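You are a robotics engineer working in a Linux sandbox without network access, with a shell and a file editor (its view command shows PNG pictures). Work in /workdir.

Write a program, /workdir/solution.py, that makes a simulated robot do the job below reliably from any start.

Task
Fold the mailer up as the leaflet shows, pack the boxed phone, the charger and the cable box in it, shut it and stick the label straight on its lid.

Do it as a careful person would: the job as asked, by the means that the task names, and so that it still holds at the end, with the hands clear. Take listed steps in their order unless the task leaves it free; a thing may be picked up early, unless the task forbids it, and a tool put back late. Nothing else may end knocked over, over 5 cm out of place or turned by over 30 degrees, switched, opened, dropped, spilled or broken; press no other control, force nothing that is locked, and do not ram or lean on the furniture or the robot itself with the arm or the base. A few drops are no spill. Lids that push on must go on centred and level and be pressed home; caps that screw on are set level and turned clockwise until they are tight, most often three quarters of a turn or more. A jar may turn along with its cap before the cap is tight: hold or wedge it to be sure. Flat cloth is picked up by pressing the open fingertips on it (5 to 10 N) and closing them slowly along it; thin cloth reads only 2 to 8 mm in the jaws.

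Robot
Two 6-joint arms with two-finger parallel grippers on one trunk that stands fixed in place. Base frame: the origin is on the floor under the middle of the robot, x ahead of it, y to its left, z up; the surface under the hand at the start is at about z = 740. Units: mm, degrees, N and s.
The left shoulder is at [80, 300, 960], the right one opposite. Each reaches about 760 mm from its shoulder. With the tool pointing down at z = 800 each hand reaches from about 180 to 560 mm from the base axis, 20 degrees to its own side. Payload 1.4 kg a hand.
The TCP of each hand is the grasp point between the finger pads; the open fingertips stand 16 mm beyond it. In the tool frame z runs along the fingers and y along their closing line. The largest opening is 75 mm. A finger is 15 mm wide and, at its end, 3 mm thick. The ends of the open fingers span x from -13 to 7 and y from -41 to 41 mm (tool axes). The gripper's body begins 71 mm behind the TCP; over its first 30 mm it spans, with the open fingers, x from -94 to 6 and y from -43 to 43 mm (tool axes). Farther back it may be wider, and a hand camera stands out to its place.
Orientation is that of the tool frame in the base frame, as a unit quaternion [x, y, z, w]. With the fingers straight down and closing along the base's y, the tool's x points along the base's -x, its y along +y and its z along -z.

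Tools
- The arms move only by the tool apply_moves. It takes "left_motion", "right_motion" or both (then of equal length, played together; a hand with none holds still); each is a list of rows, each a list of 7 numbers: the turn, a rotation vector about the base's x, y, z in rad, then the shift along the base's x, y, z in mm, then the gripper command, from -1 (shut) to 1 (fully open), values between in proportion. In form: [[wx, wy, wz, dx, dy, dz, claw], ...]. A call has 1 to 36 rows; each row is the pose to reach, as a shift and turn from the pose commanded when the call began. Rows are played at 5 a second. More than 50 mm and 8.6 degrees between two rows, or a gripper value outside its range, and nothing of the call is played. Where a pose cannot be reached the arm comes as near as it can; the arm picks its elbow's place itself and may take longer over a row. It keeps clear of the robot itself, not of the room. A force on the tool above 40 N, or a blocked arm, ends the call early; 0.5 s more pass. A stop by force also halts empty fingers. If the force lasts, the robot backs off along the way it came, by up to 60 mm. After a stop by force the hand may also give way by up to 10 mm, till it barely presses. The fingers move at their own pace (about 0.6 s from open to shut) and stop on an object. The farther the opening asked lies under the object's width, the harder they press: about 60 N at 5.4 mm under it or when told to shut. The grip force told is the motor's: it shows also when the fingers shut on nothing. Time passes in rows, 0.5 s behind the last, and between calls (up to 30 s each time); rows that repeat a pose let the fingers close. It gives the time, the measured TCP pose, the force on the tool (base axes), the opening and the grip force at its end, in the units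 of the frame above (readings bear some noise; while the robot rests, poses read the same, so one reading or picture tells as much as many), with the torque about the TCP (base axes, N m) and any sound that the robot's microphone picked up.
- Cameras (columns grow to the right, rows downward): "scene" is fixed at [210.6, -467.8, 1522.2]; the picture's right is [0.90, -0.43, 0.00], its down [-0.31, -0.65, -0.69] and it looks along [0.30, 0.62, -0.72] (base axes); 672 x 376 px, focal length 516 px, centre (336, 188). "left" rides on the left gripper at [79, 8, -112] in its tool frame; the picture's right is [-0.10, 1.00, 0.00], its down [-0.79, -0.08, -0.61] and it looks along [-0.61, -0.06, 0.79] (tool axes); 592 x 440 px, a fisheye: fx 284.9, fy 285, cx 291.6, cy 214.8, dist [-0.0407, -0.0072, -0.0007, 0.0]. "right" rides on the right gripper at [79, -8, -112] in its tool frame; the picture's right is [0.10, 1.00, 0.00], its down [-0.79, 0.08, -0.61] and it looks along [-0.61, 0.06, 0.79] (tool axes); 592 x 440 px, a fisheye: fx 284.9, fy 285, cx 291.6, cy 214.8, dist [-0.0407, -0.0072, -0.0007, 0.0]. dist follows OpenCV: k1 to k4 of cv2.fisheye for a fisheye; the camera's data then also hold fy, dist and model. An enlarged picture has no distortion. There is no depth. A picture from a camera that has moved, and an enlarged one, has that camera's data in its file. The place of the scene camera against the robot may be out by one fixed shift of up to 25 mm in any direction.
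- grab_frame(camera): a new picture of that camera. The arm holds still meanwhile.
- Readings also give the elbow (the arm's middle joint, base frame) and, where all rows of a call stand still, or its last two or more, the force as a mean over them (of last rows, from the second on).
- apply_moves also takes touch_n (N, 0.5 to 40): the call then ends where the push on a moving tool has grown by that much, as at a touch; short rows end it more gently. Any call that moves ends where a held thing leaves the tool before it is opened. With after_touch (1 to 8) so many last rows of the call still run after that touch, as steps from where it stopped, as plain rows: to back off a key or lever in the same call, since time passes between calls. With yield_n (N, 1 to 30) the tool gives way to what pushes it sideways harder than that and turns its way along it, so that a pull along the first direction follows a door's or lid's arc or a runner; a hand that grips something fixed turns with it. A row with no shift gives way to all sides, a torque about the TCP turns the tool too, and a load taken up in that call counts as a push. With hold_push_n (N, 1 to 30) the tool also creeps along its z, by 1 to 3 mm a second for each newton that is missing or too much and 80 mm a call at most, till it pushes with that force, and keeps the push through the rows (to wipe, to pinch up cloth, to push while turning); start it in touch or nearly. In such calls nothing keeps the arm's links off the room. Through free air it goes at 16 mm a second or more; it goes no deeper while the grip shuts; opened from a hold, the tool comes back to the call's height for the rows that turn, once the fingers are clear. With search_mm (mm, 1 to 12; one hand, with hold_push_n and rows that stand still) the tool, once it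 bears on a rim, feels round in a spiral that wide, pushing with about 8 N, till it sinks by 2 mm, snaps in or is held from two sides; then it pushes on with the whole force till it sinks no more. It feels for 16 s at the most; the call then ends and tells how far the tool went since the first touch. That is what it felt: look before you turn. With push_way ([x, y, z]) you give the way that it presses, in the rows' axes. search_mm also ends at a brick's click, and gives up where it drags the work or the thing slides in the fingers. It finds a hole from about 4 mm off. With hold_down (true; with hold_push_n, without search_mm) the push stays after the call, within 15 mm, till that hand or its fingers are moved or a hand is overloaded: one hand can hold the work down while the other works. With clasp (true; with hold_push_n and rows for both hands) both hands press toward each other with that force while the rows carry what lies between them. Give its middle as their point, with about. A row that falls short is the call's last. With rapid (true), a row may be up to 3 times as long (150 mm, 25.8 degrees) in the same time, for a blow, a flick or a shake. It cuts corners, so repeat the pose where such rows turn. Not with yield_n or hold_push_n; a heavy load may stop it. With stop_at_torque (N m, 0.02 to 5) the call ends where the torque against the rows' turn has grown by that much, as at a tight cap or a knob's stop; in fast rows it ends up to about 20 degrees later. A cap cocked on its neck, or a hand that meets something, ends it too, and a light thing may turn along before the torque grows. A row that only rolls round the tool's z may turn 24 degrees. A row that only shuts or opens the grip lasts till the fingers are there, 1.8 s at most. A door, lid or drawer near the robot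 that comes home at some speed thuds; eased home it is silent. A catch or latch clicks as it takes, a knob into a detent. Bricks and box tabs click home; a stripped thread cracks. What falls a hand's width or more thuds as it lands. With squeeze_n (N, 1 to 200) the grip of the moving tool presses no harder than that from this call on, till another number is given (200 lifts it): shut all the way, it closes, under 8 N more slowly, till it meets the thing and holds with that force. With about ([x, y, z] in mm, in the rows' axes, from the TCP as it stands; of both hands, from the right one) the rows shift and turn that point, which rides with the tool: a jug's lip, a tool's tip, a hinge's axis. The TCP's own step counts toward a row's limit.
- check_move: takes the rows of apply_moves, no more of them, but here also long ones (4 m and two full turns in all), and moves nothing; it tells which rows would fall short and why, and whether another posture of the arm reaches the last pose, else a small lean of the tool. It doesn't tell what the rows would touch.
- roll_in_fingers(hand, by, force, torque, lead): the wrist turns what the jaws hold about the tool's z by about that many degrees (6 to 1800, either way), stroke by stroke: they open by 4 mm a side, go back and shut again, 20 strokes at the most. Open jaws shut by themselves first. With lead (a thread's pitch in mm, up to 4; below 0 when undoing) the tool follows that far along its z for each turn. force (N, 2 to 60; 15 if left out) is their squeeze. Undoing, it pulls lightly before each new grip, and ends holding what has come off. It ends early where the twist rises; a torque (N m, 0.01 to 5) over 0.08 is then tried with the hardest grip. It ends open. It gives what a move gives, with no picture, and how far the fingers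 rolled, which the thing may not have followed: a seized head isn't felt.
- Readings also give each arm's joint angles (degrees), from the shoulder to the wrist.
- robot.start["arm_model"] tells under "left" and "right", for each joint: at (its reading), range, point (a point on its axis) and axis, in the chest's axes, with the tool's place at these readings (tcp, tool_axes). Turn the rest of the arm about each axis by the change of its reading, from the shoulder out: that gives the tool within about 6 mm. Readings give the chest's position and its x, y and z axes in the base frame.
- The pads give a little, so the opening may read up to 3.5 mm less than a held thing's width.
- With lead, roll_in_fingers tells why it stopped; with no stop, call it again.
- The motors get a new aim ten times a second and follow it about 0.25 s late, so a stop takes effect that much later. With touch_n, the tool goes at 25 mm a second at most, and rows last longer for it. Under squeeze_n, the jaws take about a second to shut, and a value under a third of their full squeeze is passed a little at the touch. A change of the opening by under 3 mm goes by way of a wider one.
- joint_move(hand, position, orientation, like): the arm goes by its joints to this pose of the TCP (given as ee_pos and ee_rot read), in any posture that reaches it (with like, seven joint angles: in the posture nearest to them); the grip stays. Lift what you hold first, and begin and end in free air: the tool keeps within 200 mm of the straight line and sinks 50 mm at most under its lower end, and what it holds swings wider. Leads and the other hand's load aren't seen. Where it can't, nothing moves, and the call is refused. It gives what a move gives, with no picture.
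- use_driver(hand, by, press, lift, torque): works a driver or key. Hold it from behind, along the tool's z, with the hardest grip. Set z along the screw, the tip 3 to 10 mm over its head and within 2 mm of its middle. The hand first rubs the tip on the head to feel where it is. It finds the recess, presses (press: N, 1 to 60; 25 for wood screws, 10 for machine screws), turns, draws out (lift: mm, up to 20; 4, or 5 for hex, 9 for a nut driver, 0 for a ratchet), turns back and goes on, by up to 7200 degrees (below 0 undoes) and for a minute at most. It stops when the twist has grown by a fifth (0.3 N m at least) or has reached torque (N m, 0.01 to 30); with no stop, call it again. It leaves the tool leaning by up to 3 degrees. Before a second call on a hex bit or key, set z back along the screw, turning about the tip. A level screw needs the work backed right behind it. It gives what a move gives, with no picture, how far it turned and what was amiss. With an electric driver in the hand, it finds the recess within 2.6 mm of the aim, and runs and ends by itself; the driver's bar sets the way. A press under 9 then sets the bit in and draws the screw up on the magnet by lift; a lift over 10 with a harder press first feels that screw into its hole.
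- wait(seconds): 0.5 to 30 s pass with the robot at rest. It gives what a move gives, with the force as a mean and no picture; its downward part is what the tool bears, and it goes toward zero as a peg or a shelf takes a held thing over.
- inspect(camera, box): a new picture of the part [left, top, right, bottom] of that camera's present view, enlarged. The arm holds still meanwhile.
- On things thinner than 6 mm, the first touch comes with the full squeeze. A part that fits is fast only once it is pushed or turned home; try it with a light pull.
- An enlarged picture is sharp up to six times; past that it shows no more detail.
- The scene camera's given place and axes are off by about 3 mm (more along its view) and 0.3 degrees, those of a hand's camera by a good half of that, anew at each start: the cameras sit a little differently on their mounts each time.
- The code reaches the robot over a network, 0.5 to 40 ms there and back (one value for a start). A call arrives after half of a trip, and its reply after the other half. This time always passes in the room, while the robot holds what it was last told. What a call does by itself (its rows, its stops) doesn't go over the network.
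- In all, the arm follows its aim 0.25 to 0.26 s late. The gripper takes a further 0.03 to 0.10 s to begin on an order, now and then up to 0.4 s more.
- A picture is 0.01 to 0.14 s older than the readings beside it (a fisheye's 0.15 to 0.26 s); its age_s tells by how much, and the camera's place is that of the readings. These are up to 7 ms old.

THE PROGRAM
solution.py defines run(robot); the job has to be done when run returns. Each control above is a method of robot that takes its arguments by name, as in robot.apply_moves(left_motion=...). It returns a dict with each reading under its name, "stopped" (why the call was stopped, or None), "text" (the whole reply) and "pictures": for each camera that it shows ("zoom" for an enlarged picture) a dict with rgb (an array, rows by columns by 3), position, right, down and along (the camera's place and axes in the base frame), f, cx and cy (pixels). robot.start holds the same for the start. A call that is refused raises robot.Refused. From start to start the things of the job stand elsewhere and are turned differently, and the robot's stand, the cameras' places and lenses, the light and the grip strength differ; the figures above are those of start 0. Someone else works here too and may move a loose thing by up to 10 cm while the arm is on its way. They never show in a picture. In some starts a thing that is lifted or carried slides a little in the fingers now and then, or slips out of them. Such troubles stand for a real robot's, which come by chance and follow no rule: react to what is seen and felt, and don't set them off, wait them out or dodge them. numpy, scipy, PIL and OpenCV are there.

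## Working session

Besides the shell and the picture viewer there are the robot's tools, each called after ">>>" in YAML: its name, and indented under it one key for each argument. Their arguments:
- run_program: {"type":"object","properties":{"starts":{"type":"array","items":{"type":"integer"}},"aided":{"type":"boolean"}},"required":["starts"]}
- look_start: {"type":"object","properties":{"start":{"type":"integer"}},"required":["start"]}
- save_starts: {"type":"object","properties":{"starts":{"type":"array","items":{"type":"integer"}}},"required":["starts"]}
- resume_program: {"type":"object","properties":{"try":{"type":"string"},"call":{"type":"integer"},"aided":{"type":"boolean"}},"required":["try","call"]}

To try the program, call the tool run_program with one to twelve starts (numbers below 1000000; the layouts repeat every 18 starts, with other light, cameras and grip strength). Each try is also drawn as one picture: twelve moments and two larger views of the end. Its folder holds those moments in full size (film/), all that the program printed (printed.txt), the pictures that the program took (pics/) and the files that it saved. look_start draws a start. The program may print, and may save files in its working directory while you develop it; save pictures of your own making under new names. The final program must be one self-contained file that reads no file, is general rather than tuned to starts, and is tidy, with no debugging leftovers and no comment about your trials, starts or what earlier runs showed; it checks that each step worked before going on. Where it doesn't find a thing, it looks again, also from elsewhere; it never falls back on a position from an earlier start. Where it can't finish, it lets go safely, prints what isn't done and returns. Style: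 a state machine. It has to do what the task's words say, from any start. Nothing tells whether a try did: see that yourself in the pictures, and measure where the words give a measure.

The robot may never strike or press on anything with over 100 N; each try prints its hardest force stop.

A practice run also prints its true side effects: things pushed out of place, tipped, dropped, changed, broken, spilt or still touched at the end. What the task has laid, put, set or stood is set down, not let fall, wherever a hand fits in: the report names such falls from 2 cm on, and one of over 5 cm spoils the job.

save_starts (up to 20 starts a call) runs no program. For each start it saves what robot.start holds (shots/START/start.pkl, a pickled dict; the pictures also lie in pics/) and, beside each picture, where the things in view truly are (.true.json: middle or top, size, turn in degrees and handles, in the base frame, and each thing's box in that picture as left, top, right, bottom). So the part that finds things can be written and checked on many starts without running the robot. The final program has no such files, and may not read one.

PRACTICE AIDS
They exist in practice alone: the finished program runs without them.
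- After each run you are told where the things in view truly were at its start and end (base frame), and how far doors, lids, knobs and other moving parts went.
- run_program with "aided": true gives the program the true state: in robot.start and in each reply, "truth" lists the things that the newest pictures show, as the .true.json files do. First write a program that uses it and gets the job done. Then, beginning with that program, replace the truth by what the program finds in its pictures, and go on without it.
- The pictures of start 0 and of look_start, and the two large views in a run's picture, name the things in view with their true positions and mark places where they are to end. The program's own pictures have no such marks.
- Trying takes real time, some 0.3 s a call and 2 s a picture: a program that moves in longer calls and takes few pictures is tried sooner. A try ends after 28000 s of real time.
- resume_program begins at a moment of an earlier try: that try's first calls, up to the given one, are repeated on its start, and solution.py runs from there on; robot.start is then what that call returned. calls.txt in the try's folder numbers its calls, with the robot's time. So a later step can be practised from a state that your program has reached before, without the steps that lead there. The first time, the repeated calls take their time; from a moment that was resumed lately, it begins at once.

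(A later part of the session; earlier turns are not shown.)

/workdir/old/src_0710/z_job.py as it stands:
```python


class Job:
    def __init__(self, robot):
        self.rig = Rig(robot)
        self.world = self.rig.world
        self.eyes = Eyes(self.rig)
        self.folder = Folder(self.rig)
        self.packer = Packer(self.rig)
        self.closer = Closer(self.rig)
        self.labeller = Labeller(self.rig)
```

```bash
cd /workdir; cat src/z_job.py
```

```text
# ---------------------------------------------------------------- the job

def on_bench(middle, spread):
    """How ill places suit work that wants the mailer square, lid away from the robot, about so far ahead."""
    return lambda yaw, x, y: (wrap(yaw + 90) / 7) ** 2 + ((x - middle) / spread) ** 2 + (y / 130) ** 2


def beside_end(end):
    """Points that the hands need free to fold an end of the mailer."""
    return [(SIGN[end] * u, v, 0) for u, v in ((245, -5), (160, 95), (160, -95))]


def flap_at_hand(yaw, x, y):
    """How ill places suit the raising of the back wall by the flap."""
    flap_x, flap_y = x - 255 * np.sin(np.radians(yaw)), y + 255 * np.cos(np.radians(yaw))
    far = np.hypot(flap_x - 80, np.abs(flap_y) - 300)
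    return (np.maximum(far - 480, 0) / 25) ** 2 + (np.maximum(310 - flap_x, 0) / 15) ** 2 + (np.maximum(x - 480, 0) / 30) ** 2


class Job:
    """The state machine. The state follows from how the mailer is seen to be; each state works, and then the mailer is
    looked at again. A state that fails lets go, and comes round again if it is still needed."""

    TRIES = 7

    def __init__(self, robot):
        self.rig = Rig(robot)
        self.world = self.rig.world
        self.eyes = Eyes(self.rig)
        self.mover = Mover(self.rig, self.eyes)
        self.folder = Closer(self.rig)
        self.packer = Packer(self.rig)
        self.labeller = Labeller(self.rig)
        self.done = set()
        self.tries = collections.Counter()
        self.unsure = None                                  # ranges of the hinges that have been worked on since the last look

    def state(self):
        angles = self.world.angles
        if "survey" not in self.done:
            return ("survey",)
        if self.unsure is not None:
            return ("look",)
        open_ends = [end for end in SIGN if end not in self.done]
        if max(angles["outer" + end] for end in SIGN) < 25:
            if angles["back"] < 45:
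                return ("raise_back",) if angles["flap"] + 3 * angles["back"] > 14 else ("lift_flap",)
            if angles["front"] < 9:
                return ("lift_front",)
            if angles["back"] < 76:
                return ("crimp_back",)
            if angles["front"] < 76:
                return ("raise_front",)
        if open_ends:
            return "make_side", min(open_ends, key=self.cramped)
        for name in GOODS:
            if name not in self.done:
                return "pack", name
        if angles["back"] + angles["lid"] < 172:
            for end in SIGN:
                if angles["wing" + end] < 82:
                    return "fold_wing", end
            return ("bend_flap",) if angles["flap"] < 52 else ("shut",)
        if "label laid" not in self.done:
            return ("stick_label",)
        return None if "label" in self.done else ("smooth_label",)

    def run(self):
        while (state := self.state()) and self.tries[state] < self.TRIES:
            self.tries[state] += 1
            self.step(*state)
        self.let_go()
        for hand in HANDS:
            with contextlib.suppress(Trouble, self.rig.robot.Refused):
                self.rig.park(hand)
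        print(f"Not done: the job ends at the step {' '.join(state)}." if state else "The job is done.")

    def step(self, name, *arguments):
        try:
            getattr(self, name)(*arguments)
        except (Trouble, self.rig.robot.Refused) as trouble:
            print(f"{' '.join((name, *arguments))}: {trouble}")
            self.let_go()
            self.unsure = self.unsure or self.loose_hinges()

    def loose_hinges(self):
        """Ranges round the angles of the lid and its flap, which anything may have bent once they stand free."""
        angles = self.world.angles
        return {name: (angles[name] - 30, angles[name] + 30) for name in ("lid", "flap") if 45 < angles["back"] + angles["lid"] < 165}

    def let_go(self):
        """Take both hands off whatever they touch, and back along their fingers."""
        rig = self.rig
        for hand in sorted(HANDS, key=lambda hand: hand == self.folder.holding):
            arm, now = rig.arms[hand], Stop(self.world.tool(hand))
            with contextlib.suppress(Trouble, rig.robot.Refused):
                if arm.load:
                    self.packer.set_down(hand)
                elif hand in rig.busy or rig.posture(hand).from_cloud(card_cloud(self.world.frames()))[0] < 12 or now.T[2, 3] < self.world.table + 50:
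                    grip = min(arm.opening + 22, 75) * (arm.opening > 1)
                    rig.play({hand: [(arm.q + SAG, grip, np.zeros(6))]}, 3, squeeze_n=200)
                    rig.goal[hand] = None
                    rig.withdraw(hand, 60)
        rig.busy.clear()
        self.folder.holding = None

    def arranged(self, plan, unfit, room):
        """Slide the mailer to where plan() gives a low cost, unless it is there; returns what else plan gives."""
        world, loose = self.world, [name for name in GOODS if name not in self.done]
        for _ in range(8):
            here, found = world.place, []
            for route in itertools.islice(self.mover.routes(unfit, loose, room), 7):
                world.x[30:33] = route[-1]
                cost, *ways = plan()
                world.x[30:33] = here
                found.append((cost + 3 * len(found), route, ways))
                if min(item[0] for item in found) < 22 + 6 * len(found):
                    break
            cost, route, ways = min(found, key=lambda item: item[0], default=(np.inf, None, None))
            if cost >= PROHIBITIVE:
                raise Trouble("there is no place with room for this")
            if len(route) == 1:
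                return ways
            self.mover.slide(route)
        raise Trouble("the mailer does not get to its place")

    def approach(self, way):
        """Take a hand to the start of its way, and look at the mailer from there."""
        before = self.world.mailer
        self.rig.travel(way.hand, way.build()[:len(way.stops)])
        self.eyes.track([self.rig.view(way.hand)])
        if np.any(np.array(gap(before, self.world.mailer)) > (25, 8)):
            raise Trouble("the mailer has been moved")

    # ------------------------------------------------------------ the states

    def survey(self):
        eyes = self.eyes
        views = eyes.look_round(50.0 * (self.tries["survey",] > 1))
        eyes.find_blank(views)
        missing = [name for name in GOODS if not eyes.find_good(views, name) and name not in self.rig.boxes]
        if not eyes.find_label(views) and "label" not in self.rig.boxes:
            missing.append("label")
        eyes.find_room(views)
        if missing:
            raise Trouble("not found: " + ", ".join(missing))
        self.done.add("survey")

    def look(self):
        again = self.tries["look",] - 1
        self.eyes.review(vec(3, 10) * (1 + again), HANDS[again % 2:][:1] if again else HANDS, **self.unsure)
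        self.unsure, self.tries["look",] = None, 0

    def lift(self, name, plan, last):
        """Prise a panel up a little, so that a finger gets under its edge."""
        for tilt in (15, last)[int(self.world.angles[name] > 3):]:
            way = plan(tilt)
            if way.cost >= PROHIBITIVE:
                raise Trouble(f"the {name} is out of reach")
            self.approach(way)
            self.unsure = {name: (0, 39)}
            self.folder.prise(way, name, 2 if tilt < 20 else 5)
            self.world.expect(name, crease_rest(1.05 * tilt) + 2, 4)
            self.world.loosen(2, 7)

    def back_plan(self):
        plan = self.folder.push_plan("back", "flap", ((-52, 280), (52, 280)), 118, 24, {"lid": 12, "flap": 6}, preload=4.5)
        return self.folder.two_handed(*plan)

    def lift_flap(self):
        def prising(tilt):
            return self.folder.prise_way("flap", [(-50, 50)], 51.7, 5, tilt)

        def plan():
            cost, flap = prising(48).cost, self.world.angles["flap"]
            if cost < PROHIBITIVE:
                self.world.x[World.HINGE["flap"]] = 24
                cost += self.back_plan()[0]
                self.world.x[World.HINGE["flap"]] = flap
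            return (cost,)
        self.arranged(plan, flap_at_hand, [(0, 290, 0)])
        self.lift("flap", prising, 48)

    def push_held(self, name, work, hold, seconds, **ranges):
        self.approach(hold)
        self.folder.hold(hold)
        self.approach(work)
        self.unsure = ranges
        self.folder.push(work, name, seconds)
        self.folder.release()

    def raise_back(self):
        work, hold = self.arranged(self.back_plan, flap_at_hand, [(0, 290, 0)])
        self.push_held("back", work, hold, 5, back=(0, 90), lid=(-6, 30), flap=(0, 48))

    def lift_front(self):
        def prising(tilt):
            return self.folder.prise_way("front", [(-80, -22), (22, 80)], 58.8, 5, tilt)
        self.arranged(lambda: (prising(38).cost,), on_bench(385, 16), [(0, -120, 0)])
        self.lift("front", prising, 38)

    def crimp_back(self):
        folder = self.folder
        work, hold = self.arranged(lambda: folder.two_handed(*folder.crimp_plan(146), held=(0, 5)), on_bench(380, 22), [(0, 150, 0)])
        self.approach(hold)
        folder.hold(hold)
        self.approach(work)
        self.unsure = dict(back=(60, 96), lid=(-33, 21), flap=(-42, 39))
        folder.crimp(work, 8)

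    def raise_front(self):
        def plan():
            pairs = []
            for hand, s in SIDE.items():
                pairs.append(self.folder.two_handed(*self.folder.push_plan("front", "front", ((50 * s, -116.3), (35 * s, -116.3)), 147, 15), [hand]))
                if pairs[-1][0] < 12:
                    break
            return min(pairs, key=lambda pair: pair[0])
        work, hold = self.arranged(plan, on_bench(390, 20), [(0, -140, 0)])
        self.push_held("front", work, hold, 8, front=(0, 99))
        for end in SIGN:
            self.world.expect("front ear" + end, -7, 4)

    def cramped(self, end):
        """What an end of the mailer lacks of room; an end that has been begun comes first."""
        lack = self.mover.hindrance(self.world.place[None], GOODS, beside_end(end))[1][0]
        return lack - self.world.angles["back ear" + end]

    def make_side(self, end):
        """While one hand holds the front wall, the other folds the ears of an end in and rolls the side over them."""
        folder, hand, world = self.folder, END_HAND[end], self.world

        def plan():
            roll = folder.best_way(*folder.roll_plan(end), [hand])
            hold = folder.best_way(*folder.pinch_plan(end), [OTHER[hand]], lambda way: folder.crowding(roll, way), 30)
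            cost = roll.cost + hold.cost + folder.crowding(roll, hold)
            for name in ("back ear" + end, "front ear" + end):
                if cost < PROHIBITIVE and world.angles[name] < 80:
                    cost += folder.ear_way(name, hold).cost / 2
            return cost, roll, hold
        roll, hold = self.arranged(plan, on_bench(380, 35), beside_end(end))
        self.approach(hold)
        folder.pinch(hold)
        for name, least, seconds in 2 * [("back ear" + end, 82, 6), ("front ear" + end, 82, 6)] + [("back", 84, 1)]:
            if world.angles[name] < least and world.angles["outer" + end] < 25:
                way = folder.ear_way(name, hold, end)
                if way.cost >= PROHIBITIVE:
                    raise Trouble(f"the {name} is out of reach")
                self.approach(way)
                self.unsure = {name: (0 if name != "back" else 72, 105)}
                folder.push(way, name, seconds)
                self.eyes.review((1, 3), [hand], **self.unsure)
        self.approach(roll)
        self.unsure = {"outer" + end: (0, 93), "top" + end: (0, 96), "inner" + end: (0, 102)}
        if folder.roll(roll, end):
            self.done.add(end)
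            world.lock(end)
            self.unsure = {}
        folder.release()

    def locate(self, name, views=()):
        """Find one of the goods, or the label, near where it was; if these views do not show it, look from elsewhere."""
        eyes, was = self.eyes, self.rig.boxes[name][0][:3, 3]
        if name in GOODS and not views:
            views = [eyes.lookout(was, steep=self.world.footing(was, {}) > self.world.table)]
        for radius, target, hands in ((130, None, None), (130, was, HANDS), (400, self.world.mailer[:3, 3], HANDS), (400, was, HANDS[:1]), (620, was, HANDS[1:])):
            if hands:
                views = [eyes.lookout(target, hands, steep=target is not was), self.rig.view("scene")]
            if eyes.find_label(views, near=was[:2], radius=radius) if name == "label" else eyes.find_good(views, name, was[:2], radius):
                return
        raise Trouble(f"the {name} is not to be seen")

    def reach_for(self, name, plan):
        """Take a hand to the start of the way that plan() gives for a thing, till the thing is seen where it was planned for."""
        rig = self.rig
        for _ in range(4):
            planned, way = rig.boxes[name][0], plan()
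            if way.cost >= PROHIBITIVE:
                raise Trouble(f"the {name} is out of reach")
            views = []
            for stops in ([self.eyes.aside(way.hand, way.stops[0], planned[:3, 3]), *way.stops], way.stops):
                rig.travel(way.hand, stops)
                views.append(rig.view(way.hand))
            self.eyes.gauge_height(views, name)
            self.locate(name, views[1:])
            rig.boxes[name] = nearest_turn(rig.boxes[name][0], planned), rig.boxes[name][1]
            if max(gap(planned, rig.boxes[name][0])) < 20:
                return way
        raise Trouble(f"the {name} does not stay in its place")

    def pack(self, name):
        """Look where a good lies. Unless that is well in the mailer, draw it within reach or put it in, and come round again."""
        rig, packer = self.rig, self.packer
        self.locate(name)
        if packer.lies_well(name, [other for other in GOODS if other in self.done]):
            self.done.add(name)
        elif not packer.inside(name) and packer.packing_way(name, False).cost > 30:
            packer.fetch(self.reach_for(name, lambda: packer.fetching_way(name)), name)
        else:
            if not packer.inside(name):
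                self.arranged(lambda: (packer.packing_way(name).cost,), on_bench(375, 45), [(0, 0, 0)])
            way = self.reach_for(name, lambda: packer.packing_way(name))
            packer.take(way, name)
            arm, T = rig.arms[way.hand], self.world.tool(way.hand)
            arm.load = inverse(T) @ self.eyes.held_good(rig.view(way.hand), name, T @ arm.load[0]), *arm.load[1:]
            rig.travel(way.hand, [shifted(stop, 0, 0) for stop in way.build()[3:5]])
            self.eyes.track([rig.view(way.hand), rig.close_up(self.world.mailer[:3, 3], 190)])
            packer.put(way)

    def fold_wing(self, end):
        folder, hand, angles = self.folder, END_HAND[end], self.world.angles
        bend = 106 if angles["flap"] < 52 and max(angles["wing" + other] for other in SIGN if other != end) > 82 else None

        def plan():
            work = folder.best_way(*folder.wing_plan(end), [hand], None, 100)
            hold = folder.best_way(*folder.clamp_plan(bend), [OTHER[hand]], lambda way: folder.crowding(work, way.part(0, 3)), 40)
            return work.cost + hold.cost + folder.crowding(work, hold.part(0, 3)), work, hold
        work, hold = self.arranged(plan, on_bench(365, 25), [(0, 110, 0)])
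        self.approach(hold.part(0, 3))
        self.unsure = {"lid": (-33, 45), "flap": (0, 75), "wing" + end: (0, 105)}
        folder.pinch(hold)
        self.approach(work)
        folder.push(work, "wing" + end, 6)
        if bend:
            folder.bend(hold, 2)
        folder.release()

    def bend_flap(self):
        def plan():
            way = self.folder.best_way(*self.folder.clamp_plan(106), HANDS, None, 40)
            return way.cost, way
        way, = self.arranged(plan, on_bench(365, 25), [(0, 110, 0)])
        self.approach(way)
        self.unsure = dict(lid=(-33, 66), flap=(0, 75))
        self.folder.pinch(way)
        self.folder.bend(way, 2)

    def shut(self):
        folder = self.folder
        work, hold = self.arranged(lambda: folder.two_handed(*folder.tuck_plan(), HANDS, (4, None), folder.backstop_way), on_bench(370, 25), [(0, 90, 0)])
        self.approach(work)
        self.unsure = dict(lid=(-24, 93), flap=(24, 99))
        folder.draw_lid(work)
        folder.back_up(hold)
        folder.tuck(work)
        folder.release()

    def stick_label(self):
        rig, labeller = self.rig, self.labeller
        self.locate("label")
        self.arranged(lambda: (labeller.taking_way().cost,), on_bench(385, 60), [(0, 0, 0)])
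        take = self.reach_for("label", labeller.taking_way)
        labeller.take(take)
        lay, other = take.then, OTHER[take.hand]
        rig.travel(lay.hand, lay.stops)
        rig.busy.add(lay.hand)
        for _ in range(3):
            L = self.world.tool(lay.hand) @ inverse(labeller.grip)
            view = self.eyes.lookout(L[:3, 3], [other], steep=True)
            self.eyes.track([view])
            if (seen := self.eyes.held_label(view, L)) is not None:
                break
        else:
            raise Trouble("the label is not in the fingers")
        press = labeller.pressing_way(nearest_turn(labeller.place(1), L), [(0, 25)], [other], lambda way: labeller.crowding(way, lay.part(0, 4)))
        rig.travel(other, press.stops[:1])
        labeller.lay(lay, press, seen)
        self.done.add("label laid")

    def smooth_label(self):
        planned = self.labeller.place(1)
        view = self.eyes.lookout(planned[:3, 3], steep=True)
        self.eyes.track([view])
        seen = self.eyes.spot([view], "label", planned[2, 3], planned[:2, 3], 80)
        if seen is None:
            raise Trouble("the label is not on the lid")
        self.labeller.smooth(nearest_turn(seen, planned))
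        self.done.add("label")
```

```bash
cd /workdir; cat lg.sh; cat runs/090_start5/out.txt | cut -c1-220 | tail -30; echo; ./lg.sh 090_start5 262 303 '(outer|top|inner|ear|back|front)' | cut -c1-200 | head -70
```

```text
#!/bin/bash
# lg.sh RUN FROM TO [keys regex] : compact log
python - "$@" <<'P'
import sys,re,glob
f=glob.glob(f'/workdir/runs/{sys.argv[1]}*/log.txt')[0]; a,b=int(sys.argv[2]),int(sys.argv[3]); keys=sys.argv[4] if len(sys.argv)>4 else '.'; n=0
for l in open(f):
    t=l.split()
    if t[0].isdigit(): n=int(t[0])
    if not a<=n<=b or re.search('fly<|land<hold|release<|settle<',l): continue
    if t[0].isdigit():
        head,tail=l.split(' | '); 
        parts=re.split(r' (?=[LR]\[)',head)
        keep=[p for p in parts[1:] if not re.search(r'felt\[[^\]]* -(1[4-9]|2\d)\]|o2\.\d/(5|6)\d',p)] or parts[1:]
        if len(parts)>2 and t[2].startswith(('braced<roll','roll')): keep=[p for p in parts[1:] if not re.search(r'o[12]\.\d/(5|6)\d',p)] or keep
        ang,m=tail.rsplit('m[',1)
        l=' '.join([t[0],t[2].split('<')[0],*[re.sub(r' F\d+','',re.sub(r'-?\d+\.\d*',lambda x:str(round(float(x[0]))),p)) for p in keep],*[x for x in ang.split() if re.match(keys,x)],re.sub(r'[\[\],]+',' ',m).strip()])
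    print(l.strip()[:200])
P
survey:  m-56,356,-121 d[-1 5 -1]   CK21 t20 c4
  slide -56,356,-121 for [ -27  406 -122] -> -37,408,-107 #31 d[-0 3 -2] 
  slide -37,408,-107 for [ -27  411 -109] -> -29,404,-112 #41 d[-0 4 -3] 
lift_flap: flap=26 m-29,406,-108 d[-0 3 -2]   CK71 t125 c18
raise_back: back=65 flap=30 m-29,406,-107 d[-0 3 -3]   CK97 t181 c23
  slide -29,406,-107 for [-89 379 -95] -> -88,384,-90 #107 d[-1 3 -3] 
lift_front: front=14 back=63 flap=30 m-88,382,-92 d[-0 2 -3]   CK135 t270 c29
crimp_back: front=14 back=84 beL=-12 beR=-12 lid=-17 flap=16 m-86,381,-92 d[-1 2 -3]   CK158 t320 c33
raise_front: front=86 feL=-7 back=83 feR=-7 beL=-12 beR=-12 lid=-18 flap=16 m-87,381,-91 d[-0 3 -4]   CK185 t373 c36
  slide -87,381,-91 for [-97 429 -50] -> -97,430,-47 #197 d[-1 3 -4] 
make_side R: front=86 feL=-8 back=82 feR=88 outerR=52 beL=-10 topR=34 beR=88 innerR=70 lid=-19 flap=16 m-97,433,-48 d[-1 2 -4] topR:85!34 beR:95!88 innerR:18!70  CK303 t609 c69
STOPPED 314 stopped in row 4 (right hand): the held thing left the tool; the commanded pose is now the measured one
STOPPED 323 stopped in row 12 (right hand): the held thing left the tool; the commanded pose is now the measured one
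  track 342 FAILED 134/416 d[-0 7 -4] outerR:90!54 topR:80!11 beR:94!86 innerR:100!74
look: the mailer is not where or as it should be
make_side R: front=86 feL=-8 outerL=4 back=79 feR=88 outerR=54 topL=3 beL=-10 topR=11 beR=86 innerR=74 lid=-19 flap=16 m-99,430,-50 d[-0 7 -4] outerR:90!54 topR:80!11 beR:94!86 innerR:100!74  CK343 t694 c79
  track 346 FAILED 79/454 d[-2 -40 22] outerR:90!34 topR:80!0 beR:94!86 innerR:100!73
look: the mailer is not where or as it should be
make_side R: front=86 feL=-8 outerL=4 back=79 feR=88 outerR=34 topL=3 beL=-10 beR=86 innerR=73 lid=-19 flap=16 m-97,477,-76 d[-2 -40 22] outerR:90!34 topR:80!0 beR:94!86 innerR:100!73  CK347 t703 c85
  track 350 FAILED 102/478 d[-2 -41 22] outerR:90!34 topR:80!-1 beR:94!86 innerR:100!73
look: the mailer is not where or as it should be
make_side R: front=86 feL=-8 outerL=4 back=79 feR=88 outerR=34 topL=3 beL=-10 beR=86 innerR=73 lid=-19 flap=16 m-97,478,-76 d[-2 -41 22] outerR:90!34 topR:80!-1 beR:94!86 innerR:100!73  CK351 t711 c89
  track 354 FAILED 61/406 d[43 -11 19] outerR:90!32 topR:80!-2 beR:94!86 innerR:100!72
look: the mailer is not where or as it should be
make_side R: front=86 feL=-8 outerL=4 back=79 feR=88 outerR=32 topL=3 beL=-10 topR=-2 beR=86 innerR=72 lid=-19 flap=16 m-142,448,-73 d[43 -11 19] outerR:90!32 topR:80!-2 beR:94!86 innerR:100!72  CK355 t720 c94
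  track 358 FAILED 96/338 d[43 -11 19] outerR:90!32 topR:80!-2 beR:94!86 innerR:100!72
look: the mailer is not where or as it should be
make_side R: front=86 feL=-8 outerL=4 back=79 feR=88 outerR=32 topL=3 beL=-10 topR=-2 beR=86 innerR=72 lid=-19 flap=16 m-142,448,-73 d[43 -11 19] outerR:90!32 topR:80!-2 beR:94!86 innerR:100!72  CK359 t728 c99

262 braced R[119 58 56] e[0 -1 -2] felt[1 -1 0] front=88 back=83 434  -46 -97  0
track 265  332/396 d[-1 3 -4]
track 267  298/345 d[-1 3 -5]
268 roll L[-55 -61 44] e[0 1 2] felt[0 0 0] o3/52 front=87 outerL=7 topL=3 back=76 432  -43 -98  11
269 roll R[200 -23 26] e[5 -1 -4] felt[-1 0 -1] front=87 outerL=7 topL=2 back=76 435  -40 -97  11
270 roll L[-45 -60 31] e[1 2 1] felt[0 0 -12] o3/52 innerR=8 front=87 topR=9 outerR=19 back=76 433  -47 -97  0
271 braced R[172 -20 66] e[0 2 0] felt[0 0 1] innerR=9 topR=10 front=87 outerR=39 back=76 433  -47 -97  0
272 braced R[148 -20 89] e[2 2 1] felt[-1 0 -1] innerR=7 front=87 topR=8 outerR=56 back=76 433  -47 -97  0
273 braced R[124 -20 99] e[2 2 1] felt[-1 0 0] innerR=6 front=87 topR=7 outerR=71 back=76 433  -47 -97  0
274 braced R[96 -19 102] e[-2 3 1] felt[0 -1 0] innerR=5 topR=6 front=87 outerR=87 back=76 433  -47 -97  0
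275 braced R[88 -20 96] e[3 2 -1 ] felt[-1 -1 0] o10/0 innerR=11 topR=13 front=87 outerR=90 back=76 433  -47 -97  0
276 braced R[83 -20 85] e[-1 1 2] felt[0 0 -3] o40/0 innerR=14 topR=39 front=87 outerR=90 back=76 433  -47 -97  0
277 braced R[83 -20 70] e[-4 1 3] felt[1 0 -3] o62/1 topR=63 innerR=14 front=87 outerR=90 back=77 433  -47 -97  0
278 braced R[81 -21 58 ] e[-4 1 4 ] felt[1 0 -4] o60/1 topR=68 innerR=28 outerR=90 front=87 back=78 433  -47 -97  0
279 braced R[84 -23 42] e[0 -1 0] felt[1 0 -2] o52/0 topR=59 innerR=66 outerR=90 front=87 back=77 433  -47 -97  0
280 braced R[82 -19 29] e[-3 3 0] felt[1 0 -2] o46/1 innerR=81 topR=57 outerR=88 front=87 back=78 433  -47 -97  0
281 braced R[80 -17 19] e[-6 5 3] felt[1 0 -3] o40/0 innerR=91 outerR=88 topR=54 front=87 back=78 433  -47 -97  0
282 braced R[87 -17 18] e[-2 5 1] felt[0 -1 0] o24/15 innerR=110 outerR=89 topR=51 front=87 back=78 433  -47 -97  0
283 lock R[93 -16 18] e[0 6 -3] felt[0 -1 2] o8/51 innerR=123 outerR=90 topR=56 front=87 back=79 433  -47 -97  0
284 lock R[93 -16 22] e[0 6 0] felt[0 -1 1] o9/21 innerR=123 outerR=90 topR=55 front=88 back=80 433  -48 -97  1
285 lock L[-44 -58 31] e[1 3 1] felt[0 0 -11] o3/52 R[94 -18 11] e[1 4 -10] felt[0 -1 -22] o9/20 outerR=90 innerR=120 topR=60 front=88 back=81 433  -48 -97  0
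286 lock R[93 -17 14] e[0 6 -7] felt[0 -1 4] o9/19 outerR=90 innerR=119 topR=60 front=88 back=82 433  -48 -97  0
287 lock R[94 -18 14] e[1 4 -7] felt[0 -1 4] o9/14 outerR=90 innerR=120 topR=59 front=88 back=82 433  -48 -97  1
288 lock L[-44 -59 31] e[2 2 1] felt[0 0 -11] o3/52 R[95 -20 10] e[2 3 -11] felt[0 -1 -22] o9/14 outerR=90 innerR=119 topR=61 front=88 back=82 433  -48 -97  0
289 lock R[94 -19 14 ] e[1 3 -7 ] felt[0 -1 4] o9/15 outerR=90 innerR=119 topR=61 front=88 back=82 433  -48 -97  1
290 lock R[94 -20 18] e[0 2 -3] felt[0 -1 2] o8/33 innerR=121 outerR=90 topR=59 front=89 back=82 433  -48 -97  2
291 lock L[-44 -59 31] e[1 3 1] felt[0 0 -11] o3/52 R[95 -22 14 ] e[2 1 -7 ] felt[0 -1 -24] o8/33 innerR=120 outerR=90 topR=60 front=89 back=82 433  -48 -97  1
292 lock R[94 -20 17] e[1 2 -4] felt[0 -1 2] o8/33 innerR=120 outerR=90 topR=60 front=89 back=82 432  -48 -97  0
293 lock R[94 -20 18] e[1 2 -3] felt[0 -1 2] o9/23 innerR=120 outerR=90 topR=59 front=88 back=82 433  -48 -97  1
294 lock L[-44 -59 31] e[1 2 1 ] felt[0 0 -11] o3/52 R[94 -22 14] e[2 0 -7] felt[0 -1 -24] o9/24 innerR=119 outerR=90 topR=60 front=88 back=82 432  -48 -97  0
295 lock R[94 -20 17] e[0 2 -4] felt[0 -1 3] o9/24 innerR=119 outerR=90 topR=61 front=88 back=82 432  -48 -97  0
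296 roll R[88 -23 21] e[-5 0 0] felt[1 0 1] o36/0 innerR=103 outerR=88 topR=51 front=88 back=82 432  -48 -97  0
297 roll R[95 -28 90] e[2 4 0] felt[0 -1 0] o36/0 innerR=70 front=88 topR=34 outerR=52 back=82 432  -48 -97  0
299 withdraw L[-78 -63 92 ] e[1 1 1] felt[0 0 0] o30/0 innerR=70 topR=34 outerR=52 front=86 back=82 433  -48 -97  0
===== look
track 302  366/450 d[-1 2 -4] topR:85!34 beR:95!88 innerR:18!70
===== make_side R
```

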